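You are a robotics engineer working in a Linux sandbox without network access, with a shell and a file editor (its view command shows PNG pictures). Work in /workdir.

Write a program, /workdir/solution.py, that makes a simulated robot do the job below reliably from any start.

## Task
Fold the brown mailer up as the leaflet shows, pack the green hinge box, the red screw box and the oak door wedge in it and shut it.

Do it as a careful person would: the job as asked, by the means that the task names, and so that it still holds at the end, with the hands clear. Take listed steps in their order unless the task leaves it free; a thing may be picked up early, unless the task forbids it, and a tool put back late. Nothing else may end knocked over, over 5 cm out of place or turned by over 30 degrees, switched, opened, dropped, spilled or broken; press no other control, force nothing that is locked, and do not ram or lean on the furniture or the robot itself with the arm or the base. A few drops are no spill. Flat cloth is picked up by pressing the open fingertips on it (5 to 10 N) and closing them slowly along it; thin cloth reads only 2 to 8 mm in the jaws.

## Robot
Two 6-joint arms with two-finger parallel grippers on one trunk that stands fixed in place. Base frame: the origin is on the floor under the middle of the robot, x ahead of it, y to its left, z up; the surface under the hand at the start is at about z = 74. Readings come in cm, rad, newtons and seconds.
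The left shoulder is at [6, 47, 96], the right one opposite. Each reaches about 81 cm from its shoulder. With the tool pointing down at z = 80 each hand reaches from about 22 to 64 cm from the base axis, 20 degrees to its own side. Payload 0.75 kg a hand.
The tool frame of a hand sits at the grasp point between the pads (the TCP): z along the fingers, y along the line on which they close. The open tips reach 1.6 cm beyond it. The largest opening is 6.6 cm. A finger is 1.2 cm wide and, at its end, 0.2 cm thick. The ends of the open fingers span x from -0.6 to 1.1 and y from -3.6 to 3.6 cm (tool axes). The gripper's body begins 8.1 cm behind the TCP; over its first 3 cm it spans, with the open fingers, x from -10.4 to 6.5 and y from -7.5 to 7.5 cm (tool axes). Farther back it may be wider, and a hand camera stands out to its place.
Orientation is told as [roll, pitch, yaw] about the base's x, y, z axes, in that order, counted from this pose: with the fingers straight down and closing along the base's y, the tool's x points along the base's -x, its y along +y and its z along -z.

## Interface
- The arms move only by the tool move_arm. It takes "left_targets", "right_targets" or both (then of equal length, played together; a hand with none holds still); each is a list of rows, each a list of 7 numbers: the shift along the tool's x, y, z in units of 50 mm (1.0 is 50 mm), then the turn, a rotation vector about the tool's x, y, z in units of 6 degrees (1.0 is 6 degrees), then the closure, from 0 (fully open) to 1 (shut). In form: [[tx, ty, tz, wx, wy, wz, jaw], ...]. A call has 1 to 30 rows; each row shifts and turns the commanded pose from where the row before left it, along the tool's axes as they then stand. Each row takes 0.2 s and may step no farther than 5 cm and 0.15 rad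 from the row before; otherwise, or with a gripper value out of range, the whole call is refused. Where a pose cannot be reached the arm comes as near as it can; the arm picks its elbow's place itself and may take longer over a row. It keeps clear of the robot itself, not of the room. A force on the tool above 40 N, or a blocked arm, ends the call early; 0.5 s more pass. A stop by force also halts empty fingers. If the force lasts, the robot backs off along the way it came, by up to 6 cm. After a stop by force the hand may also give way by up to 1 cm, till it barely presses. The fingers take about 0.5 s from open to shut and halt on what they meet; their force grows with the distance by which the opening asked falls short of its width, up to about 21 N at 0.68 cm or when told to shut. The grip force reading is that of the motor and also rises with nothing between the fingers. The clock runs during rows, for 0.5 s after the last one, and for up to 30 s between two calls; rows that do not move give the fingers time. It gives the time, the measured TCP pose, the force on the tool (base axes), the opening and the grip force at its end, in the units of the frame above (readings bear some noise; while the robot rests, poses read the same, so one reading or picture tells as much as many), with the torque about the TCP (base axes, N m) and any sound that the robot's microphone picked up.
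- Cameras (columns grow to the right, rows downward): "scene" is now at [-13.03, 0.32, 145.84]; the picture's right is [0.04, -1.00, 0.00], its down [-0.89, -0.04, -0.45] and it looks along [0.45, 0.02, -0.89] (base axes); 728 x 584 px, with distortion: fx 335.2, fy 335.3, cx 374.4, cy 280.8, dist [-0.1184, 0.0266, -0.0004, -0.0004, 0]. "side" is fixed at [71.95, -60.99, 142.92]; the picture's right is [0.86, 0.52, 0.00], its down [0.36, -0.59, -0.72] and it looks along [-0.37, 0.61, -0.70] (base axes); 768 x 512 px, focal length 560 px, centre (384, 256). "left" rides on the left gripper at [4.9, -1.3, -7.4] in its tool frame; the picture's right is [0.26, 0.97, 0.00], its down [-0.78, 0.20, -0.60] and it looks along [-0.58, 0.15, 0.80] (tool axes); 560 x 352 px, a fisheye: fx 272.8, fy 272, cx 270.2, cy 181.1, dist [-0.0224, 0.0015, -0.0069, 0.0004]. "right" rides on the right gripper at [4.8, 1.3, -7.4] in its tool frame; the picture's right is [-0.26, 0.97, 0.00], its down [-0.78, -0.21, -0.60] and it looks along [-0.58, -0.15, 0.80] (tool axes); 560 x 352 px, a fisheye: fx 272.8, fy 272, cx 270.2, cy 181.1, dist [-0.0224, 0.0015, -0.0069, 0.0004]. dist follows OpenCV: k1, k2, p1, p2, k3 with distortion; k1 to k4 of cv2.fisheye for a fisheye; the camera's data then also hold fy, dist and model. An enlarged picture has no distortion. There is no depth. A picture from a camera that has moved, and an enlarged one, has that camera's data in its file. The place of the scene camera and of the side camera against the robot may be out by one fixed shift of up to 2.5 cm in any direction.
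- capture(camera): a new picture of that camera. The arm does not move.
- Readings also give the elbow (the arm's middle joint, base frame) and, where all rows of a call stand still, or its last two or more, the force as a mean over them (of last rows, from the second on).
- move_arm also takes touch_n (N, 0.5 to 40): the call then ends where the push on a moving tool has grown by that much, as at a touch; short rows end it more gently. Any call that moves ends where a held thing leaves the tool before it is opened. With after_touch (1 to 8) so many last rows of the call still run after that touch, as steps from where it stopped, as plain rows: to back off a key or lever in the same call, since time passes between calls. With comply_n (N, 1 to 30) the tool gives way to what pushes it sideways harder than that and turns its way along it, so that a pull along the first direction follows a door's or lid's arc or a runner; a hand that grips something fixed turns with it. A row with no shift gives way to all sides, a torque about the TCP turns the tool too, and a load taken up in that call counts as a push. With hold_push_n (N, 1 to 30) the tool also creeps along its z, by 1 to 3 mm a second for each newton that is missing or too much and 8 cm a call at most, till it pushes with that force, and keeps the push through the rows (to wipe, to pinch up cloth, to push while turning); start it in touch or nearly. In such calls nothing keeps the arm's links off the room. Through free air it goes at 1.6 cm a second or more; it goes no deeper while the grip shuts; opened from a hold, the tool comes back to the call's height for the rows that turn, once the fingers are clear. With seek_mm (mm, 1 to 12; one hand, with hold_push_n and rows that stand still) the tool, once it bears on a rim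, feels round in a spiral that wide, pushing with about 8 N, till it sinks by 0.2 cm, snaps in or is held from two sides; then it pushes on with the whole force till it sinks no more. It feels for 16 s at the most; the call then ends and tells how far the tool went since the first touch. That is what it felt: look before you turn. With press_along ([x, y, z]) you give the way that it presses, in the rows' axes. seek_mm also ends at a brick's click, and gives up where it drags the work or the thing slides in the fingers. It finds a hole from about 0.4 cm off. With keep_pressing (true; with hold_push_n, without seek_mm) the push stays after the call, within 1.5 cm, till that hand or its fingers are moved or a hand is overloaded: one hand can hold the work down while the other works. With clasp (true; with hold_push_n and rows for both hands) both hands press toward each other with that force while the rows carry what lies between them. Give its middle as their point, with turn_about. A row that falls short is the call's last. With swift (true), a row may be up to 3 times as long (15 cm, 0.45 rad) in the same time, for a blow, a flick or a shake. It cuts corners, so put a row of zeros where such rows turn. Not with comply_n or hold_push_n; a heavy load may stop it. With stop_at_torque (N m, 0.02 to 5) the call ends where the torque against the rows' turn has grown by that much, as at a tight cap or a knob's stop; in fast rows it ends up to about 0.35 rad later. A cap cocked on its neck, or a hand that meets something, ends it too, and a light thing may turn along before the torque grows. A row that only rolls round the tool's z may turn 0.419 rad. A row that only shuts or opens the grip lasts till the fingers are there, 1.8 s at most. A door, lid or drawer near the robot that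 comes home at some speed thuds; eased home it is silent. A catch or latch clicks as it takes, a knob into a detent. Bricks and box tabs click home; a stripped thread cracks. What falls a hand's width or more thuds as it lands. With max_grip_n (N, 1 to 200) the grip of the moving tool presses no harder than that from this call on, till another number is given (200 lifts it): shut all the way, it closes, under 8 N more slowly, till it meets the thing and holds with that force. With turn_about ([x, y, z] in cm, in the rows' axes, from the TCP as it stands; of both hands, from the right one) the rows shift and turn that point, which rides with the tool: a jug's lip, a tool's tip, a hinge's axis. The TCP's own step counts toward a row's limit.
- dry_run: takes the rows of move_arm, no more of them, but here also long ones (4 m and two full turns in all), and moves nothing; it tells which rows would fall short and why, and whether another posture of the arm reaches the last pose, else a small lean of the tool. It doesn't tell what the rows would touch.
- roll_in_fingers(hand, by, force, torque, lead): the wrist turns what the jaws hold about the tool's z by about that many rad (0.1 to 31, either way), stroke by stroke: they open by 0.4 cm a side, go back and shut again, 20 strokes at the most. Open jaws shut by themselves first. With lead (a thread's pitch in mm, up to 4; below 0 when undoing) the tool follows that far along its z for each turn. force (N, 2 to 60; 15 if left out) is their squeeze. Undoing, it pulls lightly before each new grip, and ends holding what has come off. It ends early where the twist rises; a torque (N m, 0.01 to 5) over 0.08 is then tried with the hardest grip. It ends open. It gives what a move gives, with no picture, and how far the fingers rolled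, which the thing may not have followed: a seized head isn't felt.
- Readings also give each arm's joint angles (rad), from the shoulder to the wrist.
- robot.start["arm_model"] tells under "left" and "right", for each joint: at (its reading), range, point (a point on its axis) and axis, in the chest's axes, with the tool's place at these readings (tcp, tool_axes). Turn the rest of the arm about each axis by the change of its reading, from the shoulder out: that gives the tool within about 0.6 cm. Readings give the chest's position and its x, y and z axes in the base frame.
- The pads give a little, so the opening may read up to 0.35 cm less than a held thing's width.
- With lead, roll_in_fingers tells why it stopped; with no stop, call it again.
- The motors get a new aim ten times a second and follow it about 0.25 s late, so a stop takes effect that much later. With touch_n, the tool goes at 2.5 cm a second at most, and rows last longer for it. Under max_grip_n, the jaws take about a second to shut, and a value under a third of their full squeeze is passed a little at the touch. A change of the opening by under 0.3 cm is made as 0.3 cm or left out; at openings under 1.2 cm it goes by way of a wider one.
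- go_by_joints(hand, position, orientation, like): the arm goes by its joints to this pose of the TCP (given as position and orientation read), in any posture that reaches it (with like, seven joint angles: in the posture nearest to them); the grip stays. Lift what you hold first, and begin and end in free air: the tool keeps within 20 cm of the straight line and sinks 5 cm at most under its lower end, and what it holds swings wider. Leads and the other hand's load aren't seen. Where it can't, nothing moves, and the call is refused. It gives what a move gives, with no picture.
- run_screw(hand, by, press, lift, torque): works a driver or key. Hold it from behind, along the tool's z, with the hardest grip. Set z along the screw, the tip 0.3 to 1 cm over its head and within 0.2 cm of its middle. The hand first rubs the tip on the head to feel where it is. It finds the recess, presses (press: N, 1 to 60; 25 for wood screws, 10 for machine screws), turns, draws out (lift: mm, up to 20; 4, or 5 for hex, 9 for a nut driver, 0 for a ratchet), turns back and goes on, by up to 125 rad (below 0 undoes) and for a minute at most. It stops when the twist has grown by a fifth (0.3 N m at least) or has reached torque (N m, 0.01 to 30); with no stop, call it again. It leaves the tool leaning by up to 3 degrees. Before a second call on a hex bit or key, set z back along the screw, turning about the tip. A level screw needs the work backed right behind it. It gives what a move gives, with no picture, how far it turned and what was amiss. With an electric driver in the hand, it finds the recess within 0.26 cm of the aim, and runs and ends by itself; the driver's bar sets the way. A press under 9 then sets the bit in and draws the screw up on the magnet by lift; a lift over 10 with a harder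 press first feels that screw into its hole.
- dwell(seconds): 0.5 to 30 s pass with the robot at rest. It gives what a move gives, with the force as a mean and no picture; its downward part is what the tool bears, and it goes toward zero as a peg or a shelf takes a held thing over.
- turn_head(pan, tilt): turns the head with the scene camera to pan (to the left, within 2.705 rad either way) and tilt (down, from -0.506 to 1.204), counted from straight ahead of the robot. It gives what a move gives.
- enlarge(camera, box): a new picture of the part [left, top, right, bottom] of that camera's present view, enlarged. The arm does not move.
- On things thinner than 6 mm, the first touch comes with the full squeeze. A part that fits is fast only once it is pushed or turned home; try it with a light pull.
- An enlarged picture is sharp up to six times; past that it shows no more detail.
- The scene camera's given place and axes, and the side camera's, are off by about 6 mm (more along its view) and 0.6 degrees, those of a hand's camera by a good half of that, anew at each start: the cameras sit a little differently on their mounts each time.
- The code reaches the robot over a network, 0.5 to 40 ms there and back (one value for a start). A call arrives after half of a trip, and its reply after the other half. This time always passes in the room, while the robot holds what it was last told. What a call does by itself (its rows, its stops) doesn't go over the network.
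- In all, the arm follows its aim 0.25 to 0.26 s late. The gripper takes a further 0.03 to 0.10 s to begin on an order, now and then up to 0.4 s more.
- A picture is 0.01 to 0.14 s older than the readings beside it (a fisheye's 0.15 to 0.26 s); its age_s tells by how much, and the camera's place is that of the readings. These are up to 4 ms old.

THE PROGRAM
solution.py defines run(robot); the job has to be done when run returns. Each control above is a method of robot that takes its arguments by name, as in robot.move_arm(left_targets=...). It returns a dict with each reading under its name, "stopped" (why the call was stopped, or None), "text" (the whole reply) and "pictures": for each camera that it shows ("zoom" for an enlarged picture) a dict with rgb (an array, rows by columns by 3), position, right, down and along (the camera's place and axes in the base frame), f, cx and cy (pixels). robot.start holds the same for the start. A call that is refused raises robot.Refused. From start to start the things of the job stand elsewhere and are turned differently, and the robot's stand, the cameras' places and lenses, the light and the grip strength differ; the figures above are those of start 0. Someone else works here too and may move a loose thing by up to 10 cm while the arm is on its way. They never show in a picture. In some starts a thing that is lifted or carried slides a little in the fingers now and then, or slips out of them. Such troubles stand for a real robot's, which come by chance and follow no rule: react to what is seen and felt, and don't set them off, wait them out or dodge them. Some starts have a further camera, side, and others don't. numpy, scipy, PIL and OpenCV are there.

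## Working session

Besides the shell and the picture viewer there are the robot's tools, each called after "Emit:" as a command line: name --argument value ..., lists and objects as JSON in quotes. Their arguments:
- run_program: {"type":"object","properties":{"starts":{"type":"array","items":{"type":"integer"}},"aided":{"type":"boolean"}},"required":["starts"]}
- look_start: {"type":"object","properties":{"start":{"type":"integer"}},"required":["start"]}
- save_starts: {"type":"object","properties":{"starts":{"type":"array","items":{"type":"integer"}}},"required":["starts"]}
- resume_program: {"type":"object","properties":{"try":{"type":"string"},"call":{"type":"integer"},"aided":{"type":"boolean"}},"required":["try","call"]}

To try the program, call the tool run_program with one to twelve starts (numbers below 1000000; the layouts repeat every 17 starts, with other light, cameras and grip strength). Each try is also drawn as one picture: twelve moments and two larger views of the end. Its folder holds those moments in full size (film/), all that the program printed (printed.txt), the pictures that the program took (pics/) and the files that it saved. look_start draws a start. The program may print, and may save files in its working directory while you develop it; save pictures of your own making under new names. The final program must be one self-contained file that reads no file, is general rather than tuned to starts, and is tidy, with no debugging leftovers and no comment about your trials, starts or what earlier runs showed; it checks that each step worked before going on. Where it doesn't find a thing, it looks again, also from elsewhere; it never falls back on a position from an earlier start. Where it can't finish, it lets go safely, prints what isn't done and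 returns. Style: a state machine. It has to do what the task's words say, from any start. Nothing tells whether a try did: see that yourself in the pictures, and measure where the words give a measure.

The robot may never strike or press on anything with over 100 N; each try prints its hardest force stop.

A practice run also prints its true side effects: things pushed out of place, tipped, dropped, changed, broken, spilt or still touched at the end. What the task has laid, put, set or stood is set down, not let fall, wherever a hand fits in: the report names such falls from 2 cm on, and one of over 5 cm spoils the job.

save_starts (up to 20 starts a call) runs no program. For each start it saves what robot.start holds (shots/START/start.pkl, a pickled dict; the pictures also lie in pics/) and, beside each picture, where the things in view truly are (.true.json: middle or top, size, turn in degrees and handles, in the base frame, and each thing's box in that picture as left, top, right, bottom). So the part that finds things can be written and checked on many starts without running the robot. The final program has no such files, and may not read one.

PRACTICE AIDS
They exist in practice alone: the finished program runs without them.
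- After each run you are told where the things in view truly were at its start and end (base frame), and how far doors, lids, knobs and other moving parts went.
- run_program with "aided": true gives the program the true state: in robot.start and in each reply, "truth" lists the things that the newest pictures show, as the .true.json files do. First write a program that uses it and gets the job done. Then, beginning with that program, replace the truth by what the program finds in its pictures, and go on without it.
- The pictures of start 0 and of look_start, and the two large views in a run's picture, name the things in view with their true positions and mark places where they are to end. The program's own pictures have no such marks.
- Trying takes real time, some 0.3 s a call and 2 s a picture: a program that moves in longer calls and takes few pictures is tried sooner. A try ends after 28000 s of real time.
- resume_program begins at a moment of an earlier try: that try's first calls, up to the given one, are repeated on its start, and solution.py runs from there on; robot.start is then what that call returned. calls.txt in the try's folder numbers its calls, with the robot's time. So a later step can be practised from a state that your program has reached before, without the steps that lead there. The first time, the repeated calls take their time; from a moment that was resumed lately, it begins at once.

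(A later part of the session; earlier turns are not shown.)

Emit:
run_program --starts '[0]' --aided true

```text
start 0: the program ran to its end; ended at 13 s after 24 calls; force stops 0; side effects: none; picture: runs/003_start0/film.png
truly, at the start (base frame, cm): brown mailer middle [31.9, -11.5, 74.1], turned -119.0 degrees; green hinge box middle [45.2, 24.6, 74.9], turned 116.0 degrees; brown mailer inside top [32.3, -11.7, 74.3], turned -119.0 degrees; red screw box middle [30.0, -34.5, 74.9], turned 57.0 degrees; oak door wedge middle [49.8, -36.7, 74.9], turned -179.0 degrees; brown mailer left outer wall middle [38.2, -0.4, 74.1], turned to -0.0 degrees (shut 90.0, open 0.0); brown mailer left wall top middle [39.9, 2.7, 74.1], turned to 0.0 degrees (shut 90.0, open 0.0); brown mailer left front ear middle [30.1, 3.0, 74.1], turned to -0.0 degrees (shut 90.0, open 0.0); brown mailer left inner wall middle [41.6, 5.6, 74.1], turned to 0.0 degrees (shut 90.0, open 0.0); brown mailer left back ear middle [45.2, -5.5, 74.1], turned to 0.0 degrees (shut 90.0, open 0.0); brown mailer right lid wing middle [41.9, -29.5, 74.1], turned to 0.0 degrees (shut 90.0, open 0.0); brown mailer front wall middle [24.3, -7.2, 74.1], turned to 0.0 degrees (shut 90.0, open 0.0); brown mailer right back ear middle [33.7, -26.0, 74.1], turned to 0.0 degrees (shut 90.0, open 0.0); brown mailer back wall middle [39.6, -15.8, 74.1], turned to -0.0 degrees (shut 90.0, open 0.0); brown mailer right inner wall middle [22.3, -28.6, 74.1], turned to 0.0 degrees (shut 90.0, open 0.0); brown mailer left lid wing middle [52.4, -10.7, 74.1], turned to 0.0 degrees (shut 90.0, open 0.0)
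truly, at the end (base frame, cm): brown mailer middle [31.9, -11.5, 74.1], turned -119.0 degrees; green hinge box middle [45.2, 24.6, 74.9], turned 116.0 degrees; brown mailer inside top [32.3, -11.7, 74.3], turned -119.0 degrees; red screw box middle [30.0, -34.5, 74.9], turned 57.0 degrees; oak door wedge middle [49.8, -36.7, 74.9], turned -179.0 degrees; brown mailer left outer wall middle [38.2, -0.4, 74.1], turned to -0.0 degrees (shut 90.0, open 0.0); brown mailer left wall top middle [39.9, 2.7, 74.1], turned to 0.0 degrees (shut 90.0, open 0.0); brown mailer left front ear middle [30.1, 3.0, 74.1], turned to -0.0 degrees (shut 90.0, open 0.0); brown mailer right lid wing middle [41.9, -29.5, 74.1], turned to 0.0 degrees (shut 90.0, open 0.0); brown mailer left inner wall middle [41.6, 5.6, 74.1], turned to 0.0 degrees (shut 90.0, open 0.0); brown mailer right back ear middle [33.7, -26.0, 74.1], turned to 0.0 degrees (shut 90.0, open 0.0); brown mailer left back ear middle [45.2, -5.5, 74.1], turned to 0.0 degrees (shut 90.0, open 0.0); brown mailer front wall middle [24.3, -7.2, 74.1], turned to 0.0 degrees (shut 90.0, open 0.0); brown mailer right inner wall middle [22.3, -28.6, 74.1], turned to 0.0 degrees (shut 90.0, open 0.0); brown mailer right wall top middle [23.9, -25.6, 74.1], turned to 0.0 degrees (shut 90.0, open 0.0); brown mailer right outer wall middle [25.7, -22.6, 74.1], turned to -0.0 degrees (shut 90.0, open 0.0)
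truly, parts that move: brown mailer left outer wall turns from 90 (shut) to 0 (open) degrees: -0 at the start, -0 to -0 on the way, -0 at the end; brown mailer left wall top turns from 90 (shut) to 0 (open) degrees: 0 at the start, 0 to 0 on the way, 0 at the end; brown mailer left front ear turns from 90 (shut) to 0 (open) degrees: -0 at the start, -0 to -0 on the way, -0 at the end; brown mailer left inner wall turns from 90 (shut) to 0 (open) degrees: 0 at the start, 0 to 0 on the way, 0 at the end; brown mailer left back ear turns from 90 (shut) to 0 (open) degrees: 0 at the start, 0 to 0 on the way, 0 at the end; brown mailer right lid wing turns from 90 (shut) to 0 (open) degrees: 0 at the start, 0 to 0 on the way, 0 at the end; brown mailer front wall turns from 90 (shut) to 0 (open) degrees: 0 at the start, 0 to 0 on the way, 0 at the end; brown mailer right back ear turns from 90 (shut) to 0 (open) degrees: 0 at the start, 0 to 0 on the way, 0 at the end
 box', 'centre': [30.0, -34.5, 74.9], 'size': [5.8, 3.6, 1.8], 'yaw': 57.0, 'tilt': 0, 'foot_top_z': [74.0, 75.8]}, {'name': 'oak door wedge', 'centre': [49.8, -36.7, 74.9], 'size': [8.6, 3.0, 1.9], 'yaw': -179.0, 'tilt': 0, 'foot_top_z': [74.0, 75.9]}, {'name': 'brown mailer left outer wall', 'centre': [38.2, -0.4, 74.1], 'moves': 'turns', 'axis': [0.87, -0.49, 0.0], 'pivot': [36.6, -3.1, 74.1], 'now': -0.0, 'shut_open': [90.0, 0.0]}, {'name': 'brown mailer left wall top', 'centre': [39.9, 2.7, 74.1], 'moves': 'turns', 'axis': [0.87, -0.49, 0.0], 'pivot': [39.7, 2.4, 74.1], 'now': 0.0, 'shut_open': [90.0, 0.0]}, {'name': 'brown mailer left front ear', 'centre': [30.1, 3.0, 74.1], 'handles': [[31.4, 4.5, 74.1]], 'moves': 'turns', 'axis': [0.87, -0.49, 0.0], 'pivot': [28.7, 0.9, 74.1], 'now': -0.0, 'shut_open':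 [90.0, 0.0]}, {'name': 'brown mailer right lid wing', 'centre': [41.9, -29.5, 74.1], 'handles': [[41.7, -32.0, 74.1]], 'moves': 'turns', 'axis': [-0.87, 0.49, 0.0], 'pivot': [42.8, -27.3, 74.1], 'now': 0.0, 'shut_open': [90.0, 0.0]}, {'name': 'brown mailer left inner wall', 'centre': [41.6, 5.6, 74.1], 'handles': [[42.7, 7.7, 74.1]], 'moves': 'turns', 'axis': [0.87, -0.49, 0.0], 'pivot': [40.1, 2.9, 74.1], 'now': 0.0, 'shut_open': [90.0, 0.0]}, {'name': 'brown mailer right back ear', 'centre': [33.7, -26.0, 74.1], 'handles': [[32.4, -27.5, 74.1]], 'moves': 'turns', 'axis': [-0.87, 0.49, 0.0], 'pivot': [35.1, -23.9, 74.1], 'now': 0.0, 'shut_open': [90.0, 0.0]}, {'name': 'brown mailer left back ear', 'centre': [45.2, -5.5, 74.1], 'handles': [[45.9, -3.6, 74.1]], 'moves': 'turns', 'axis': [0.87, -0.49, 0.0], 'pivot': [44.2, -7.8, 74.1], 'now': 0.0, 'shut_open': [90.0, 0.0]}, {'name': 'brown mailer front wall', 'centre': [24.3, -7.2, 74.1], 'moves': 'turns', 'axis': [0.49, 0.87, 0.0], 'pivot': [27.0, -8.7, 74.1], 'now': 0.0, 'shut_open': [90.0, 0.0]}, {'name': 'brown mailer right inner wall', 'centre': [22.3, -28.6, 74.1], 'handles': [[21.1, -30.6, 74.1]], 'moves': 'turns', 'axis': [-0.87, 0.49, 0.0], 'pivot': [23.8, -25.9, 74.1], 'now': 0.0, 'shut_open': [90.0, 0.0]}, {'name': 'brown mailer right wall top', 'centre': [23.9, -25.6, 74.1], 'moves': 'turns', 'axis': [-0.87, 0.49, 0.0], 'pivot': [24.1, -25.3, 74.1], 'now': 0.0, 'shut_open': [90.0, 0.0]}, {'name': 'brown mailer right outer wall', 'centre': [25.7, -22.6, 74.1], 'moves': 'turns', 'axis': [-0.87, 0.49, 0.0], 'pivot': [27.2, -19.8, 74.1], 'now': -0.0, 'shut_open': [90.0, 0.0]}], 'pictures': {}}
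```

```bash
cd /workdir; cut -c1-420 runs/003_start0/printed.txt | grep -v "^right_\|^chest\|^head" | head -60; ls runs/003_start0/pics | grep png | tr '\n' ' '
```

```text
/workdir/runs/003_start0 ['.link', 'solution.py', 'printed.txt', 'pics'] True
0.6299710273742676
t: 1.0
left_position: [35.22, 1.36, 92.06]
left_orientation: [0.029, 0.019, -0.005]
left_contact_force: [5.5, -9.5, -0.5]
left_torque: [0.03, 0.0, 0.03]
left_grip_width: 6.59
left_grasp_force: 0.2
left_joint angles: [1.002, 0.759, 0.0, 0.867, 0.0, 1.552, 0.995]
left_elbow: [19.5, 26.0, 113.7]
left joints allow a turn about the tool's z of: [4.014, -1.92]
right joints allow a turn about the tool's z of: [2.618, -3.316]
[{'name': 'brown mailer', 'centre': [31.9, -11.5, 74.1], 'size': [19.1, 11.3, 0.3], 'yaw': -119.0, 'tilt': 0, 'foot_top_z': [74.0, 74.3]}, {'name': 'green hinge box', 'centre': [45.2, 24.6, 74.9], 'size': [8.2, 4.2, 1.8], 'yaw': 116.0, 'tilt': 0, 'foot_top_z': [74.0, 75.8]}, {'name': 'brown mailer inside', 'top': [32.3, -11.7, 74.3], 'size': [14.7, 8.6], 'yaw': -119.0}, {'name': 'red screw box', 'centre': [30.0, -34.
0.4205179214477539 1.7 [35.22, 1.37, 92.06] [37.5, -37.06, 93.28] [0.029, 0.019, -0.005] [-0.004, 0.007, 0.001]
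0.46377110481262207 2.4 [35.22, 1.38, 92.07] [37.49, -37.07, 93.27] [0.029, 0.019, -0.005] [-0.004, 0.007, 0.001]
0.4601268768310547 3.1 [35.22, 1.38, 92.08] [37.48, -37.07, 93.25] [0.029, 0.019, -0.005] [-0.005, 0.007, 0.001]
3.8 [35.15, 1.53, 92.05] [37.5, -37.04, 93.13] [0.029, 0.019, -0.005] [-0.004, 0.007, 0.0]
4.6 [35.09, 1.61, 92.03] [37.49, -37.01, 92.92] [0.03, 0.017, -0.005] [-0.004, 0.007, 0.0]
5.3 [34.98, 1.78, 92.0] [37.38, -37.04, 92.68] [0.028, 0.017, -0.005] [-0.005, 0.009, 0.0]
6.0 [34.91, 1.96, 92.02] [37.38, -37.04, 92.47] [0.028, 0.017, -0.005] [-0.005, 0.007, 0.0]
6.7 [34.86, 2.15, 92.08] [37.36, -37.02, 92.21] [0.028, 0.017, -0.005] [-0.005, 0.007, 0.0]
7.5 [34.79, 2.33, 92.03] [37.3, -37.04, 92.01] [0.03, 0.017, -0.005] [-0.004, 0.007, 0.0]
8.3 [34.76, 2.44, 92.07] [37.2, -37.04, 91.98] [0.03, 0.018, -0.007] [-0.005, 0.01, 0.0]
9.0 [34.89, 2.26, 92.68] [37.16, -37.08, 91.98] [0.021, 0.014, -0.007] [-0.007, 0.014, 0.0]
9.7 [35.0, 2.09, 93.11] [37.0, -37.14, 91.99] [0.016, 0.009, -0.007] [-0.009, 0.021, 0.0]
10.4 [35.09, 1.91, 93.22] [36.9, -37.16, 92.04] [0.016, 0.009, -0.007] [-0.011, 0.026, 0.0]
11.2 [35.18, 1.78, 93.11] [36.86, -37.18, 92.09] [0.017, 0.011, -0.007] [-0.012, 0.031, 0.0]
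11.9 [35.26, 1.67, 93.23] [36.79, -37.15, 92.14] [0.017, 0.011, -0.007] [-0.014, 0.035, -0.002]
0.5894021987915039 taken dict_keys(['stopped', 'text', 'taken', 'truth', 'pictures'])
{'stopped': None, 'text': 'left hand would fall short: row 1, 2 (row 1: the arm is stretched; short by 14.0 cm and 0.0 rad; no clear posture reaches the last pose from here)', 'left hand would fall short': 'row 1, 2 (row 1: the arm is stretched; short by 14.0 cm and 0.0 rad; no clear posture reaches the last pose from here)', 'truth': [{'name': 'brown mailer', 'centre': [31.9, -11.5, 74.1], 'size': [19.1, 11.3, 0.3],
{'stopped': None, 'text': 't: 12.9\nleft_position: [35.25, 1.66, 93.23]\nleft_orientation: [0.017, 0.011, -0.007]\nleft_contact_force: [-4.4, 7.7, -1.6]\nleft_mean force: [-4.19, 7.75, -1.34]\nleft_torque: [-0.03, -0.08, -0.07]\nleft_grip_width: 6.59\nleft_grasp_force: 0.1\nleft_joint angles: [0.998, 0.728, 0.0, 0.885, 0.0, 1.55, 0.991]\nleft_elbow: [19.2, 26.53, 114.4]\nright_position: [36.79, -37.1, 92.17]\nright_o
000_left.png 000_right.png 000_scene.png 000_side.png 019_side.png 022_zoom.png 023_zoom.png 024_zoom.png 025_zoom.png 026_right.png 
```

```bash
cd /workdir; cat > mont.py <<'E'
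import sys,cv2,numpy as np
def mont(files,out,cols=2,w=700):
    ims=[]
    for f in files:
        i=cv2.imread(f) if isinstance(f,str) else f
        i=cv2.resize(i,(w,int(i.shape[0]*w/i.shape[1])),interpolation=cv2.INTER_AREA if i.shape[1]>w else cv2.INTER_CUBIC)
        if isinstance(f,str): cv2.putText(i,f.split('/')[-1][:-4],(4,16),0,0.5,(0,0,255),1)
        ims.append(i)
    rows=[]
    for k in range(0,len(ims),cols):
        r=ims[k:k+cols]; h=max(i.shape[0] for i in r)
        r=[np.vstack([i,np.zeros((h-i.shape[0],w,3),np.uint8)]) for i in r]
        while len(r)<cols: r.append(np.zeros((h,w,3),np.uint8))
        rows.append(np.hstack(r))
    cv2.imwrite(out,np.vstack(rows))
if __name__=='__main__':
    mont(sys.argv[4:],sys.argv[1],int(sys.argv[2]),int(sys.argv[3]))
E
python3 mont.py v/a.png 2 640 runs/003_start0/pics/02[2-5]_zoom.png runs/003_start0/pics/026_right.png shots/0/pics/000_left.png
```

```text
(no output)
```

View /workdir/v/a.png

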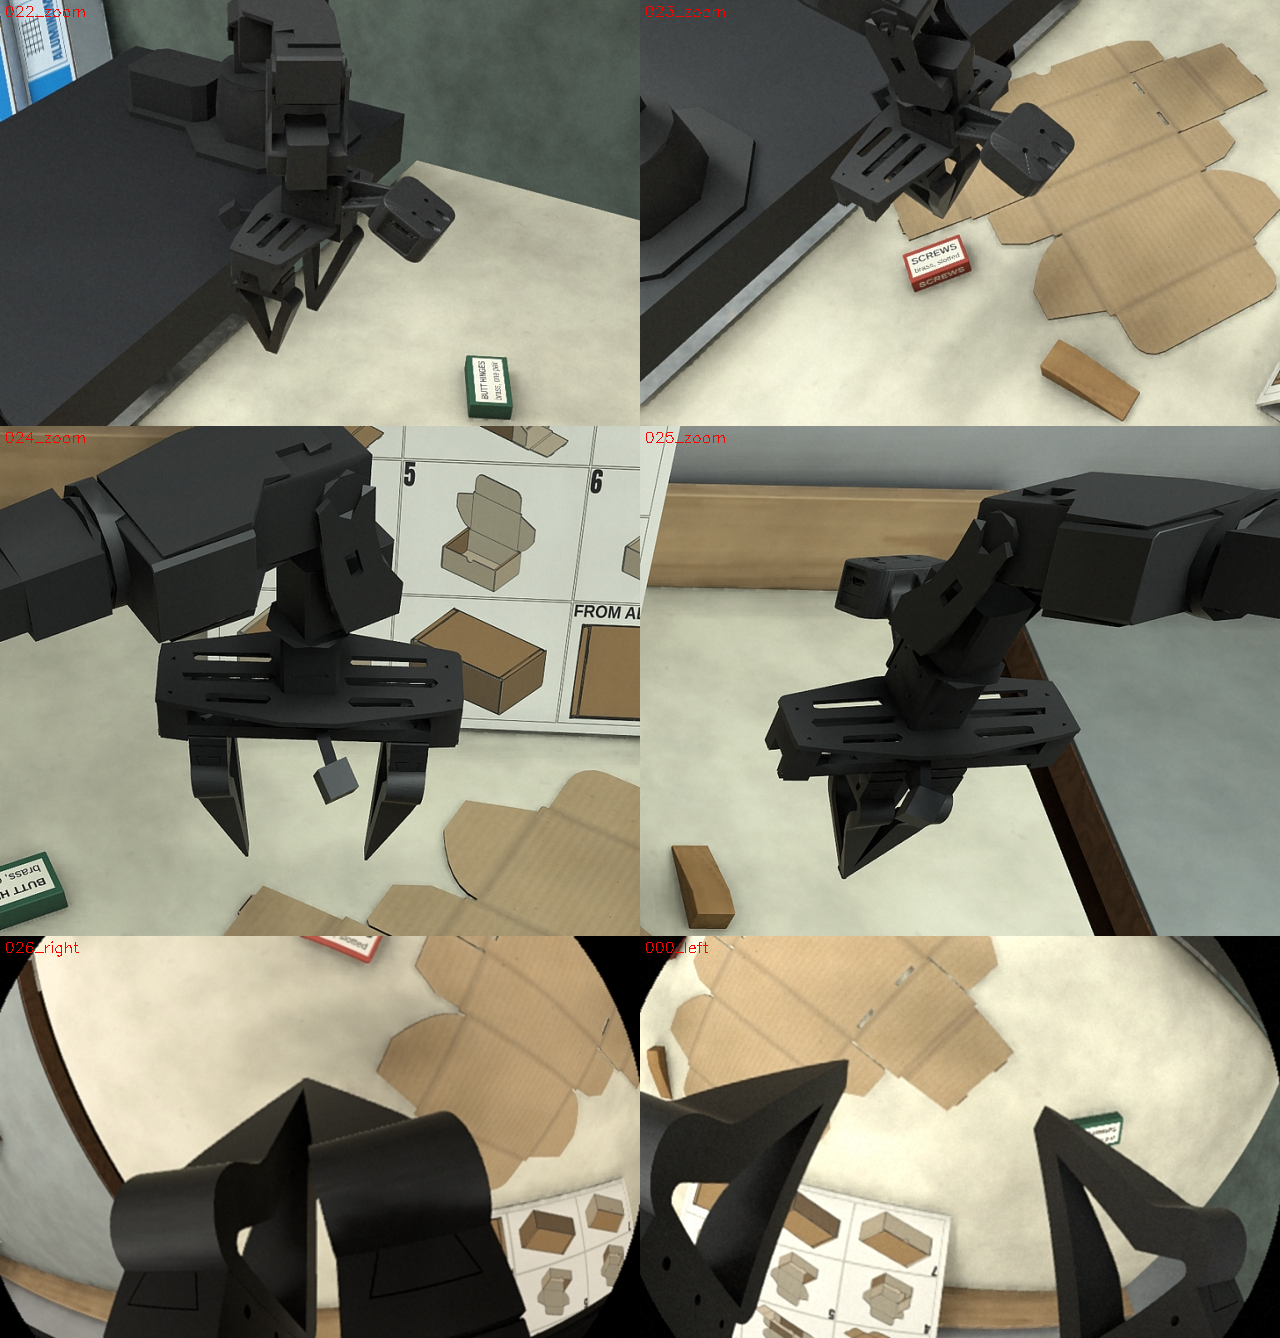

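```bash
cd /workdir
cat > dev.py <<'E'
import numpy as np, pickle, time
from scipy.spatial.transform import Rotation as Rot
D=np.radians
R0=np.diag([-1.,1,-1])
def rv(v): return Rot.from_rotvec(v).as_matrix()
def lg(R): return Rot.from_matrix(R).as_rotvec()
def Rx(a): return rv([D(a),0,0])
def Ry(a): return rv([0,D(a),0])
def Rz(a): return rv([0,0,D(a)])
def unit(v): v=np.asarray(v,float); return v/np.linalg.norm(v)
def ori2R(o): return Rot.from_euler('xyz',o).as_matrix()@R0
def R2ori(R): return Rot.from_matrix(R@R0.T).as_euler('xyz')
J=[0,1,3,4,5,6]
def rod(a,t):
    K=np.array([[0,-a[2],a[1]],[a[2],0,-a[0]],[-a[1],a[0],0]])
    return np.eye(3)+np.sin(t)*K+(1-np.cos(t))*K@K
class Kin:
    def __init__(s,m,chest=(0,0,96)):
        s.q0=np.array(m['at'])[J]; s.pt=np.array(m['point'])[J]+chest
        s.ax=np.array([unit(m['axis'][j]) for j in J]); s.rng=np.array(m['range'])[J]
        s.p0=np.array(m['tcp'])+chest; s.R0=Rot.from_matrix(np.array(m['tool_axes']).T).as_matrix()
    def fk(s,q,jac=False):
        R=np.eye(3); t=np.zeros(3); A=[];P=[]
        for i in range(6):
            A.append(R@s.ax[i]); P.append(R@s.pt[i]+t)
            Ri=rod(s.ax[i],q[i]-s.q0[i]); t=t+R@(s.pt[i]-Ri@s.pt[i]); R=R@Ri
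        p=R@s.p0+t; R=R@s.R0
        if not jac: return p,R
        A=np.array(A);P=np.array(P)
        return p,R,np.vstack([np.cross(A,p-P).T,A.T]),P
    def ik(s,p,R,q,n=30):
        q=np.array(q,float); W=np.array([1,1,1,20,20,20.])
        for i in range(n):
            pp,RR,Jm,_=s.fk(q,True); e=np.r_[p-pp,lg(R@RR.T)]*W
            if np.abs(e).max()<1e-3: break
            Jw=Jm*W[:,None]; dq=np.linalg.solve(Jw.T@Jw+0.05*np.eye(6),Jw.T@e)
            dq*=min(1,0.4/max(1e-9,np.abs(dq).max())); q=np.clip(q+dq,s.rng[:,0],s.rng[:,1])
        return q,np.linalg.norm(e)
class Bot:
    def __init__(s,robot):
        s.r=robot; s.last=robot.start; s.log=[]
        am=robot.start.get('arm_model') or pickle.load(open('/workdir/shots/0/start.pkl','rb'))['arm_model']
        s.kin={h:Kin(am[h]) for h in ('left','right')}
        s.cmd={h:s.pose(h) for h in ('left','right')}; s.jaw={h:float(np.clip(1-s.last[h+'_grip_width']/6.59,0,1)) for h in s.cmd}
        s.truth={}; s.upd(s.last)
    def upd(s,r):
        for t in r.get('truth',[]) or []: s.truth[t['name'].replace('brown mailer ','')]=t
    def pose(s,h): return np.array(s.last[h+'_position']),ori2R(s.last[h+'_orientation'])
    def q(s,h): return np.array(s.last[h+'_joint angles'])[J]
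    def play(s,paths,**kw):
        n=max(len(p) for p in paths.values())
        for k in range(0,n,30):
            args={}
            for h,path in paths.items():
                path=path+[path[-1]]*(n-len(path)); rows=[]; p,R=s.cmd[h]
                for (p1,R1,j) in path[k:k+30]:
                    rows.append([*(R.T@(p1-p)/5),*(lg(R.T@R1)/D(6)),float(j)]); p,R=p1,R1
                s.cmd[h]=(p,R); s.jaw[h]=j; args[h+'_targets']=[[float(x) for x in r] for r in rows]
            s.last=s.r.move_arm(**args,**kw); s.upd(s.last)
            s.log.append(dict(cmd=dict(s.cmd),jaw=dict(s.jaw),r={k:v for k,v in s.last.items() if k not in('pictures',)}))
            if s.last['stopped']:
                print('STOP',s.last['t'],s.last['stopped'])
                for h in paths: s.cmd[h]=s.pose(h)
                return False
        return True
    def line(s,a,b,step=2.0,astep=0.1):
        w=lg(b[1]@a[1].T); n=int(max(1,np.ceil(np.linalg.norm(b[0]-a[0])/step),np.ceil(np.linalg.norm(w)/astep)))
        return [(a[0]+(b[0]-a[0])*k/n,rv(w*k/n)@a[1],b[2]) for k in range(1,n+1)]
    def path(s,h,wps,step=2.0,astep=0.1):
        a=(*s.cmd[h],s.jaw[h]); out=[]
        for w in wps:
            b=(np.array(w[0],float),a[1] if len(w)<2 or w[1] is None else w[1],a[2] if len(w)<3 else w[2])
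            out+=s.line(a,b,step,astep); a=b
        return out
    def go(s,step=2.0,astep=0.1,kw={},**wps):
        return s.play({h:s.path(h,w,step,astep) for h,w in wps.items()},**kw)
    def cap(s,c):
        r=s.r.capture(camera=c); s.upd(r); return r['pictures'][c]
    def zoom(s,c,box):
        r=s.r.enlarge(camera=c,box=[int(b) for b in box]); s.upd(r); return r['pictures']['zoom']
    def save(s): pickle.dump(s.log,open('log.pkl','wb'))
E
cat > solution.py <<'E'
import sys; sys.path.insert(0,'/workdir')
from dev import *
def run(robot):
    b=Bot(robot); rng=np.random.default_rng(0); shots=[]
    b.go(left=[([32,25,95],R0)],right=[([32,-30,95],R0)])
    shots.append(('scene',b.cap('scene'),b.last))
    for h,sg in (('left',1),('right',-1)):
        for k in range(14):
            p=np.array([33,sg*6-6,86])+rng.uniform(-1,1,3)*[6,8,5]
            tilt=rng.uniform(0,55); az=rng.uniform(-100,-20)*sg
            R=Rz(az)@Ry(-tilt)@Rz(rng.uniform(-100,100)-az*0.5)@R0
            q,e=b.kin[h].ik(p,R,b.q(h))
            if e>0.01: print('skip'); continue
            p[2]=max(p[2],83)
            b.go(**{h:[(p,R)]},step=3,astep=0.14)
            b.r.dwell(seconds=0.5)
            shots.append((h,b.cap(h),b.last))
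        b.go(**{h:[([32,sg*30,95],R0)]})
    b.save(); pickle.dump(shots,open('shots.pkl','wb'))
E
```

```text
(no output)
```

Emit:
run_program --starts '[6]'

```text
start 6: the program ran to its end; ended at 94 s after 73 calls; force stops 0; side effects: none; picture: runs/004_start6/film.png
truly, at the start (base frame, cm): brown mailer middle [32.4, -5.9, 74.1], turned -98.0 degrees; green hinge box middle [24.9, 40.8, 74.9], turned -17.0 degrees; brown mailer inside top [32.8, -5.9, 74.3], turned -98.0 degrees; red screw box middle [28.6, -34.8, 74.9], turned -167.0 degrees; oak door wedge middle [42.0, -30.8, 74.9], turned 155.0 degrees; brown mailer right back ear middle [39.4, -18.7, 74.1], turned to 0.0 degrees (shut 90.0, open 0.0); brown mailer right lid wing middle [48.3, -18.9, 74.1], turned to 0.0 degrees (shut 90.0, open 0.0); brown mailer right wall top middle [30.2, -22.0, 74.1], turned to 0.0 degrees (shut 90.0, open 0.0); brown mailer left outer wall middle [34.1, 6.7, 74.1], turned to -0.0 degrees (shut 90.0, open 0.0); brown mailer right inner wall middle [29.7, -25.4, 74.1], turned to 0.0 degrees (shut 90.0, open 0.0); brown mailer left wall top middle [34.6, 10.2, 74.1], turned to 0.0 degrees (shut 90.0, open 0.0); brown mailer right outer wall middle [30.7, -18.5, 74.1], turned to -0.0 degrees (shut 90.0, open 0.0); brown mailer left inner wall middle [35.0, 13.6, 74.1], turned to 0.0 degrees (shut 90.0, open 0.0); brown mailer left back ear middle [42.6, 4.6, 74.1], turned to 0.0 degrees (shut 90.0, open 0.0); brown mailer left front ear middle [25.4, 6.9, 74.1], turned to -0.0 degrees (shut 90.0, open 0.0); brown mailer back wall middle [41.1, -7.1, 74.1], turned to -0.0 degrees (shut 90.0, open 0.0)
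truly, at the end (base frame, cm): brown mailer middle [32.4, -5.9, 74.1], turned -98.0 degrees; green hinge box middle [24.9, 40.8, 74.9], turned -17.0 degrees; brown mailer inside top [32.8, -5.9, 74.3], turned -98.0 degrees; red screw box middle [28.6, -34.8, 74.9], turned -167.0 degrees; oak door wedge middle [42.0, -30.8, 74.9], turned 155.0 degrees; brown mailer right inner wall middle [29.7, -25.4, 74.1], turned to 0.0 degrees (shut 90.0, open 0.0); brown mailer right wall top middle [30.2, -22.0, 74.1], turned to 0.0 degrees (shut 90.0, open 0.0); brown mailer right back ear middle [39.4, -18.7, 74.1], turned to 0.0 degrees (shut 90.0, open 0.0); brown mailer right outer wall middle [30.7, -18.5, 74.1], turned to -0.0 degrees (shut 90.0, open 0.0); brown mailer right lid wing middle [48.3, -18.9, 74.1], turned to 0.0 degrees (shut 90.0, open 0.0); brown mailer left inner wall middle [35.0, 13.6, 74.1], turned to 0.0 degrees (shut 90.0, open 0.0); brown mailer right front ear middle [22.2, -16.4, 74.1], turned to -0.0 degrees (shut 90.0, open 0.0); brown mailer left wall top middle [34.6, 10.2, 74.1], turned to 0.0 degrees (shut 90.0, open 0.0); brown mailer left outer wall middle [34.1, 6.7, 74.1], turned to -0.0 degrees (shut 90.0, open 0.0); brown mailer left front ear middle [25.4, 6.9, 74.1], turned to -0.0 degrees (shut 90.0, open 0.0); brown mailer back wall middle [41.1, -7.1, 74.1], turned to -0.0 degrees (shut 90.0, open 0.0)
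truly, parts that move: brown mailer right back ear turns from 90 (shut) to 0 (open) degrees: 0 at the start, 0 to 0 on the way, 0 at the end; brown mailer right lid wing turns from 90 (shut) to 0 (open) degrees: 0 at the start, 0 to 0 on the way, 0 at the end; brown mailer right wall top turns from 90 (shut) to 0 (open) degrees: 0 at the start, 0 to 0 on the way, 0 at the end; brown mailer left outer wall turns from 90 (shut) to 0 (open) degrees: -0 at the start, -0 to -0 on the way, -0 at the end; brown mailer right inner wall turns from 90 (shut) to 0 (open) degrees: 0 at the start, 0 to 0 on the way, 0 at the end; brown mailer left wall top turns from 90 (shut) to 0 (open) degrees: 0 at the start, 0 to 0 on the way, 0 at the end; brown mailer right outer wall turns from 90 (shut) to 0 (open) degrees: -0 at the start, -0 to -0 on the way, -0 at the end; brown mailer left inner wall turns from 90 (shut) to 0 (open) degrees: 0 at the start, 0 to 0 on the way, 0 at the end
skip
skip
skip
skip
skip
```

```bash
cd /workdir; cat > an1.py <<'E'
from dev import *
np.set_printoptions(precision=2,suppress=True,linewidth=200)
L=pickle.load(open('runs/004_start6/log.pkl','rb')); s=pickle.load(open('shots/6/start.pkl','rb'))
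for h in ('left','right'):
    K=Kin(s['arm_model'][h]); qp=np.array(s[h+'_joint angles'])[J]
    print(h)
    for e in L:
        r=e['r']
        if h+'_position' not in r: continue
        q=np.array(r[h+'_joint angles'])[J]
        if np.abs(q-qp).max()<0.02: continue
        p,R=K.fk(q); pm=np.array(r[h+'_position']); Rm=ori2R(r[h+'_orientation'])
        qc,err=K.ik(*e['cmd'][h],q)
        print('fk',np.round(np.linalg.norm(p-pm),2),np.round(np.degrees(np.linalg.norm(lg(R@Rm.T))),2),'dp',pm-e['cmd'][h][0],'dq',np.round((q-qc)*1000).astype(int),'mv',np.sign(q-qp).astype(int),'F',r[h+'_contact_force'])
        qp=q
E
python3 an1.py; python3 mont.py v/a.png 5 300 $(ls runs/004_start6/pics/*_{left,right}.png | grep -v 000)
```

```text
left
fk 0.06 0.12 dp [ 0.01 -0.32 -0.23] dq [ 3 13 -5  9 -3  1] mv [-1 -1  1  1 -1 -1] F [3.3, -3.1, 0.5]
fk 0.02 0.07 dp [0.18 0.   0.23] dq [ -3   3 -14  -1  10 -10] mv [ 1  1 -1 -1  1  1] F [-4.0, 8.8, 0.0]
fk 0.05 0.19 dp [ 0.27  0.11 -0.82] dq [ -4  23 -16  -4   7  13] mv [ 1 -1  1 -1 -1 -1] F [3.0, -7.1, -1.9]
fk 0.04 0.1 dp [ 0.33 -0.03 -0.56] dq [ -3  16 -14  38   6 -37] mv [ 1 -1  1 -1 -1  1] F [2.7, -5.4, -1.7]
fk 0.02 0.12 dp [-0.28  0.02  0.29] dq [  4 -10   7  -3   3  12] mv [-1  1 -1  1 -1 -1] F [-3.6, 4.4, 1.0]
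fk 0.03 0.11 dp [-0.18  0.07 -0.72] dq [  3   9   9  -2 -10  10] mv [-1 -1  1  1  1 -1] F [0.0, -0.8, -2.4]
fk 0.06 0.07 dp [ 0.06 -0.27  0.68] dq [  3 -10  -4  -6   0   2] mv [-1  1  1  1 -1 -1] F [0.4, -0.4, 1.4]
fk 0.07 0.06 dp [ 0.23 -0.09 -0.44] dq [-1 14 -6 -4 -4 20] mv [ 1 -1 -1 -1  1  1] F [3.1, -5.0, -0.5]
fk 0.08 0.09 dp [-0.4   0.13  0.18] dq [  7 -11   9 -29   4  27] mv [-1  1  0  1 -1 -1] F [-4.1, 4.6, 1.8]
fk 0.03 0.04 dp [-0.08  0.03  0.25] dq [ 2 -7  2 -8  3  1] mv [ 1  1 -1 -1  1  1] F [-3.4, 5.7, 0.5]
fk 0.01 0.09 dp [ 0.04 -0.26 -0.43] dq [  3  13  -6  -4 -10  -4] mv [-1 -1  1 -1  1  1] F [2.4, -4.8, -1.7]
fk 0.08 0.1 dp [-0.12 -0.29 -0.35] dq [  3  15 -13   9  11 -10] mv [-1 -1  1 -1 -1  1] F [3.1, -5.1, -2.9]
fk 0.08 0.1 dp [-0.28  0.06  0.21] dq [  5 -12  11  -3  -2  15] mv [-1  1 -1  1  1 -1] F [-4.0, 4.8, -0.2]
fk 0.08 0.17 dp [-0.06 -0.35 -0.29] dq [  0   3   6  16 -19   0] mv [-1 -1  1 -1  1 -1] F [3.9, -2.0, 0.0]
right
fk 0.03 0.09 dp [ 0.07  0.04 -0.14] dq [-1  5  1  2 -6  1] mv [ 1 -1  1  1 -1  1] F [4.1, 1.9, 0.8]
fk 0.05 0.11 dp [ 0.01 -0.34  0.2 ] dq [ -3 -15  12   0 -10  -3] mv [ 1  1  1  1 -1 -1] F [-1.3, -1.7, 2.2]
fk 0.06 0.1 dp [-2.74 -2.1   2.62] dq [ -178  -204   170  1696  -426 -1558] mv [ 1  1 -1 -1 -1  1] F [-1.7, -3.3, 2.4]
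fk 0.02 0.08 dp [ 0.59 -4.73  4.73] dq [ -334  -115    82  1545   599 -1478] mv [-1 -1  1  1  1  1] F [3.0, 2.8, -1.7]
fk 0.06 0.13 dp [-2.33 -2.43  2.84] dq [-206  -36   76  797  382 -706] mv [-1  1 -1 -1  1 -1] F [-2.8, -3.5, 1.4]
fk 0.02 0.06 dp [ 0.85 -4.14  1.33] dq [-340  106  -26  481  515 -525] mv [-1 -1  1 -1  1  1] F [5.6, 2.4, -2.5]
fk 0.04 0.11 dp [-2.53 -1.34 -0.56] dq [-222   74    5  681  300 -697] mv [ 1  1 -1 -1 -1 -1] F [-4.6, -2.5, 1.3]
fk 0.06 0.1 dp [-2.34 -1.89  0.44] dq [-233  -18   61  981  186 -960] mv [ 1 -1  1 -1 -1  1] F [3.2, 3.0, -1.9]
fk 0.03 0.03 dp [-1.43 -1.9  -1.24] dq [ -268    30    20  1430   231 -1422] mv [-1 -1  1  1 -1  1] F [4.5, 3.5, -2.7]
fk 0.06 0.23 dp [-1.4  -2.81  3.58] dq [-307   18   19  -78  611   15] mv [-1 -1  1  1  1 -1] F [1.8, 0.9, -1.4]
fk 0.05 0.12 dp [-0.25 -2.71 -2.02] dq [-251  120  -26  461  203 -525] mv [-1  1 -1 -1  1  1] F [-4.4, -1.3, -0.2]
fk 0.04 0.06 dp [-0.32 -4.44  3.14] dq [-265  -50   89  593  256 -542] mv [ 1 -1  1  1 -1 -1] F [-1.6, -0.8, -1.2]
fk 0.03 0.02 dp [ 2.92 -4.29 -4.04] dq [-382  281 -123  353  200 -616] mv [-1 -1  1 -1  1  1] F [-2.6, -1.0, 0.8]
```

View /workdir/v/a.png

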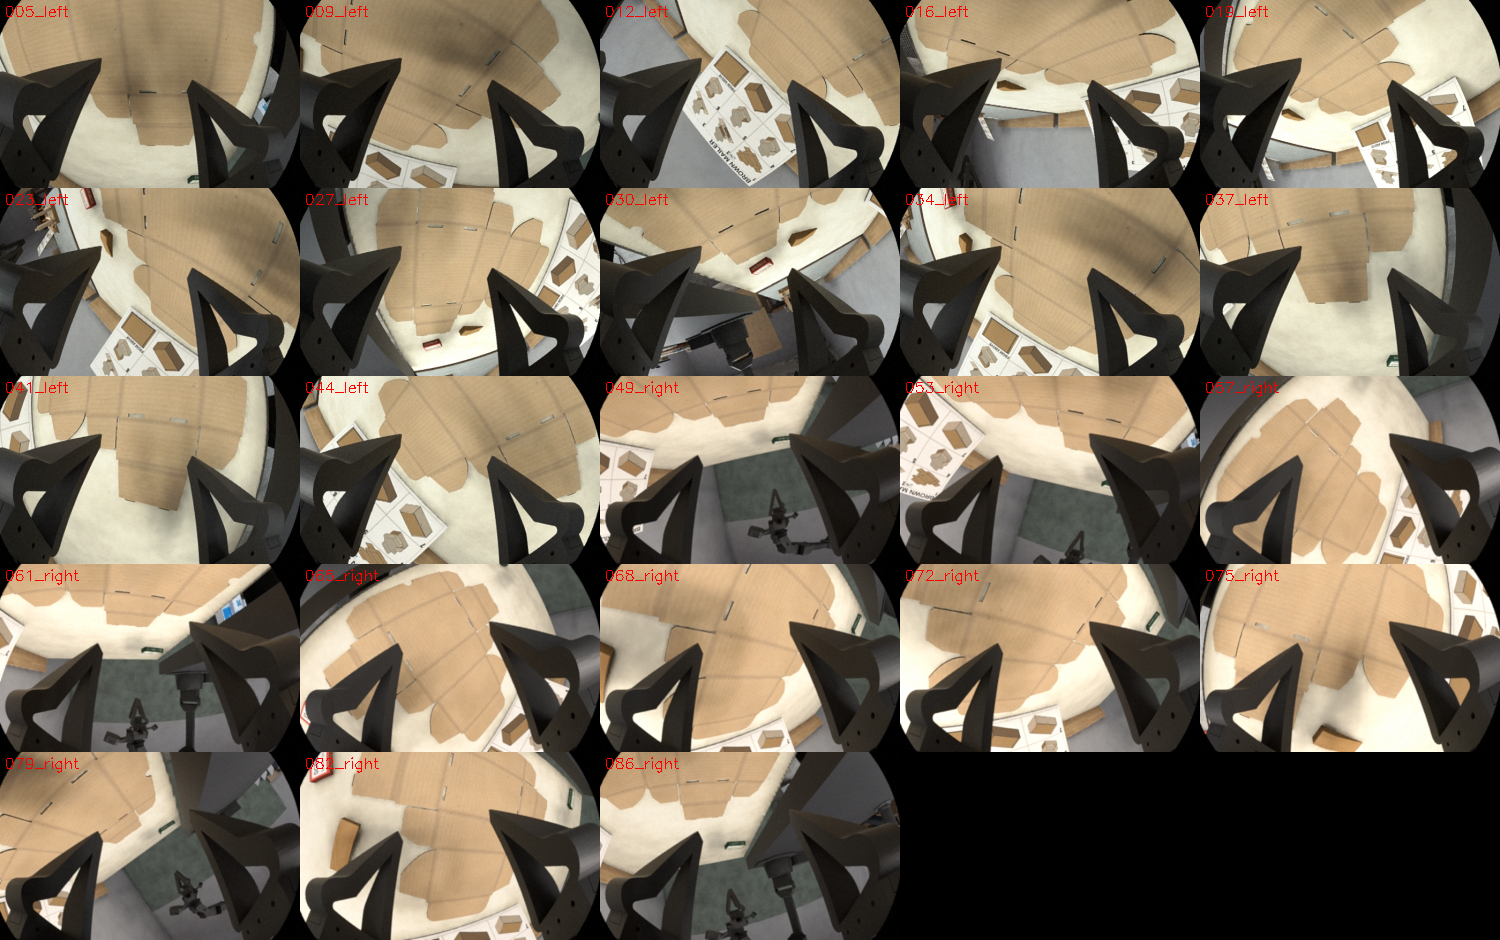

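```bash
cd /workdir; python3 - <<'E'
from dev import *
L=pickle.load(open('runs/004_start6/log.pkl','rb'))
base=set(L[0]['r'])
for i,e in enumerate(L):
    r=e['r']
    ex={k:r[k] for k in r if k not in base}
    if ex: print(i,r['t'],ex, r.get('right_joint angles'))
print(base)
for e in L[19:25]: print(e['r']['t'],e['r']['right_joint angles'])
E
cat > solution.py <<'E'
import sys; sys.path.insert(0,'/workdir')
from dev import *
def proj(c,P):
    import cv2
    Rm=np.array([c['right'],c['down'],c['along']]); Q=(np.atleast_2d(P)-c['position'])@Rm.T
    K=np.array([[c['f'],0,c['cx']],[0,c.get('fy',c['f']),c['cy']],[0,0,1]])
    return cv2.projectPoints(Q,np.zeros(3),np.zeros(3),K,np.array(c.get('dist',[0,0,0,0,0.])))[0][:,0]
def run(robot):
    b=Bot(robot); shots=[]
    b.go(left=[([32,45,98],R0)],right=[([32,-45,98],R0)])
    c=b.cap('scene'); shots.append(c)
    u=proj(c,[43,0,74])[0]
    shots.append(b.zoom('scene',[u[0]-120,u[1]-96,u[0]+120,u[1]+96]))
    for dx in(-52,52):
        for dy in (-35,45):
            shots.append(b.zoom('scene',[u[0]+dx-61,u[1]+dy-49,u[0]+dx+61,u[1]+dy+49]))
    # gripper views: tool horizontal, pointing to -y, seen from the scene camera
    P=np.array([30,8,104.]); cam=c['position']; d=unit(P-cam)
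    z=unit(np.cross(d,[1,0,0])); z=z if z[1]<0 else -z
    z=unit(np.array([0.3,-1,-0.0])); z=unit(z-d*(z@d))
    g=[]
    w=np.cross(d,z)
    for ang,jaw in ((0,0),(0,1),(90,1),(90,0)):
        y=rv(z*D(ang))@w
        R=np.array([np.cross(y,z),y,z]).T
        if R[2,0]>0 and ang==0: w=-w; y=w; R=np.array([np.cross(y,z),y,z]).T
        r=b.r.go_by_joints(hand='left',position=list(P),orientation=list(R2ori(R)))
        b.last={**b.last,**r}; b.cmd['left']=(P,R)
        b.play({'left':[(P,R,jaw)]*4})
        print(b.last['left_joint angles'],b.last['left_position'],b.last['left_grip_width'])
        u=proj(c,P-4.5*z)[0]
        g.append((b.zoom('scene',[u[0]-75,u[1]-75,u[0]+75,u[1]+75]),b.last))
    pickle.dump((shots,g),open('shots.pkl','wb'))
E
```

```text
15 51.6 {'right hand out of reach, approached as far as the arm can': "row 5 (row 5: the arm can't take that pose from this posture; short by 0.9 cm and 0.105 rad)"} [0.932, 0.351, 0.0, 2.002, 0.255, 0.096, -0.997]
{'chest axes', 'head pan, tilt', 'right_contact_force', "right joints allow a turn about the tool's z of", 'text', 'left_grasp_force', 'stopped', 'left_orientation', 'left_grip_width', 'right_grasp_force', 'chest position', 'right_orientation', 'left_contact_force', 'right_grip_width', "left joints allow a turn about the tool's z of", 'left_position', 'left_torque', 't', 'right_elbow', 'right_joint angles', 'right_torque', 'right_position', 'left_elbow', 'left_joint angles'}
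70.1 [0.524, 0.433, 0.0, 1.937, 0.771, 0.881, -0.672]
72.2 [0.681, 0.37, 0.0, 1.939, 0.737, 0.696, -0.599]
76.3 [0.592, 0.293, 0.0, 2.061, 0.916, 0.559, 0.841]
81.4 [0.545, 0.22, 0.0, 2.374, 1.417, 0.902, -1.93]
84.8 [0.468, 0.45, 0.0, 1.658, 0.492, 1.281, -0.182]
88.8 [0.698, 0.38, 0.0, 1.676, 0.745, 1.114, -1.616]
```

Emit:
run_program --starts '[1]'

```text
start 1: the program ran to its end; ended at 17 s after 19 calls; force stops 0; side effects: none; picture: runs/005_start1/film.png
truly, at the start (base frame, cm): brown mailer middle [50.9, -0.6, 74.1], turned 88.0 degrees; green hinge box middle [43.8, 22.9, 74.9], turned -96.0 degrees; brown mailer inside top [50.5, -0.6, 74.3], turned 88.0 degrees; red screw box middle [30.9, -27.8, 74.9], turned -154.0 degrees; oak door wedge middle [52.3, -35.0, 74.9], turned 153.0 degrees; brown mailer right lid wing middle [33.7, 10.7, 74.1], turned to 0.0 degrees (shut 90.0, open 0.0); brown mailer right back ear middle [42.5, 11.4, 74.1], turned to 0.0 degrees (shut 90.0, open 0.0); brown mailer lid middle [33.4, -0.1, 74.1], turned to -0.0 degrees (shut 90.0, open 0.0); brown mailer tuck flap middle [25.2, 0.1, 74.1], turned to -0.0 degrees (shut 90.0, open 0.0); brown mailer back wall middle [42.1, -0.4, 74.1], turned to -0.0 degrees (shut 90.0, open 0.0); brown mailer right outer wall middle [51.2, 12.1, 74.1], turned to -0.0 degrees (shut 90.0, open 0.0); brown mailer left inner wall middle [50.3, -20.3, 74.1], turned to 0.0 degrees (shut 90.0, open 0.0); brown mailer right wall top middle [51.3, 15.6, 74.1], turned to 0.0 degrees (shut 90.0, open 0.0); brown mailer left wall top middle [50.4, -16.8, 74.1], turned to 0.0 degrees (shut 90.0, open 0.0); brown mailer right inner wall middle [51.4, 19.0, 74.1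], turned to 0.0 degrees (shut 90.0, open 0.0); brown mailer left back ear middle [41.9, -12.1, 74.1], turned to 0.0 degrees (shut 90.0, open 0.0)
truly, at the end (base frame, cm): brown mailer middle [50.9, -0.6, 74.1], turned 88.0 degrees; green hinge box middle [43.8, 22.9, 74.9], turned -96.0 degrees; brown mailer inside top [50.5, -0.6, 74.3], turned 88.0 degrees; red screw box middle [30.9, -27.8, 74.9], turned -154.0 degrees; oak door wedge middle [52.3, -35.0, 74.9], turned 153.0 degrees; brown mailer right lid wing middle [33.7, 10.7, 74.1], turned to 0.0 degrees (shut 90.0, open 0.0); brown mailer tuck flap middle [25.2, 0.1, 74.1], turned to -0.0 degrees (shut 90.0, open 0.0); brown mailer lid middle [33.4, -0.1, 74.1], turned to -0.0 degrees (shut 90.0, open 0.0); brown mailer right back ear middle [42.5, 11.4, 74.1], turned to 0.0 degrees (shut 90.0, open 0.0); brown mailer back wall middle [42.1, -0.4, 74.1], turned to -0.0 degrees (shut 90.0, open 0.0); brown mailer left lid wing middle [33.1, -10.9, 74.1], turned to 0.0 degrees (shut 90.0, open 0.0); brown mailer right outer wall middle [51.2, 12.1, 74.1], turned to -0.0 degrees (shut 90.0, open 0.0); brown mailer right wall top middle [51.3, 15.6, 74.1], turned to 0.0 degrees (shut 90.0, open 0.0); brown mailer left back ear middle [41.9, -12.1, 74.1], turned to 0.0 degrees (shut 90.0, open 0.0); brown mailer right inner wall middle [51.4, 19.0, 74.1], turned to 0.0 degrees (shut 90.0, open 0.0); brown mailer left inner wall middle [50.3, -20.3, 74.1], turned to 0.0 degrees (shut 90.0, open 0.0)
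truly, parts that move: brown mailer right lid wing turns from 90 (shut) to 0 (open) degrees: 0 at the start, 0 to 0 on the way, 0 at the end; brown mailer right back ear turns from 90 (shut) to 0 (open) degrees: 0 at the start, 0 to 0 on the way, 0 at the end; brown mailer lid turns from 90 (shut) to 0 (open) degrees: -0 at the start, -0 to -0 on the way, -0 at the end; brown mailer tuck flap turns from 90 (shut) to 0 (open) degrees: -0 at the start, -0 to -0 on the way, -0 at the end; brown mailer back wall turns from 90 (shut) to 0 (open) degrees: -0 at the start, -0 to -0 on the way, -0 at the end; brown mailer right outer wall turns from 90 (shut) to 0 (open) degrees: -0 at the start, -0 to -0 on the way, -0 at the end; brown mailer left inner wall turns from 90 (shut) to 0 (open) degrees: 0 at the start, 0 to 0 on the way, 0 at the end; brown mailer right wall top turns from 90 (shut) to 0 (open) degrees: 0 at the start, 0 to 0 on the way, 0 at the end
[0.787, 0.07, 0.0, 2.365, -0.649, -1.019, -0.384] [30.24, 8.15, 103.53] 6.6
[0.789, 0.072, 0.0, 2.367, -0.648, -1.021, -0.387] [30.13, 8.13, 103.52] 0.0
[0.789, 0.072, 0.0, 2.367, -0.649, -1.023, -1.957] [30.09, 8.1, 103.43] 0.0
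[0.789, 0.072, 0.0, 2.367, -0.653, -1.023, -1.958] [30.01, 8.08, 103.37] 6.6
```

```bash
cd /workdir; cat > cam.py <<'E'
import numpy as np, cv2
def proj(c,P):
    Rm=np.array([c['right'],c['down'],c['along']]); Q=(np.atleast_2d(P)-c['position'])@Rm.T
    z=np.maximum(Q[:,2],1e-3); x,y=Q[:,0]/z,Q[:,1]/z
    d=c.get('dist'); 
    if d is not None and c.get('model')=='fisheye':
        r=np.hypot(Q[:,0],Q[:,1])+1e-9; t=np.arctan2(r,Q[:,2]); t2=t*t
        td=t*(1+t2*(d[0]+t2*(d[1]+t2*(d[2]+t2*d[3])))); x,y=Q[:,0]*td/r,Q[:,1]*td/r
    elif d is not None:
        r2=x*x+y*y; k=1+r2*(d[0]+r2*(d[1]+r2*d[4]))
        x,y=x*k+2*d[2]*x*y+d[3]*(r2+2*x*x),y*k+d[2]*(r2+2*y*y)+2*d[3]*x*y
    return np.c_[c['f']*x+c['cx'],c.get('fy',c['f'])*y+c['cy']]
def ortho(c,o,ex,ey,xr,yr,s):
    X,Y=np.meshgrid(np.arange(xr[0],xr[1],1/s),np.arange(yr[1],yr[0],-1/s))
    u=proj(c,o+X.reshape(-1,1)*ex+Y.reshape(-1,1)*ey).astype(np.float32).reshape(*X.shape,2)
    return cv2.remap(c['rgb'],u[...,0],u[...,1],cv2.INTER_CUBIC)
E
python3 - <<'E'
from dev import *; from cam import *; from mont import mont
shots,g=pickle.load(open('runs/005_start1/shots.pkl','rb'))
ims=[]
for c,r in g:
    p=np.array(r['left_position']);R=ori2R(r['left_orientation'])
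    k=np.argmin(np.abs(c['along']@R[:,:2]))
    im=ortho(c,p,R[:,2],R[:,k],(-18,4),(-12,12),32)[...,::-1].copy()
    im=np.clip((im/255.)**0.6*255,0,255).astype(np.uint8)
    for x in range(-18,4,2): cv2.line(im,((x+18)*32,0),((x+18)*32,768),(255,0,0) if x else (0,0,255),1)
    for y in range(-12,12,2): cv2.line(im,(0,(12-y)*32),(704,(12-y)*32),(255,0,0) if y else (0,0,255),1)
    ims.append(im); print(k)
mont(ims,'v/a.png',2,704)
a=D(88); ex=np.array([np.cos(a),np.sin(a),0]); ey=np.array([-np.sin(a),np.cos(a),0])
cv2.imwrite('v/b.png',ortho(shots[1],np.array([50.9,-0.6,74.3]),ex,ey,(-27,27),(-16,32),24)[...,::-1])
E
```

```text
1
1
0
0
```

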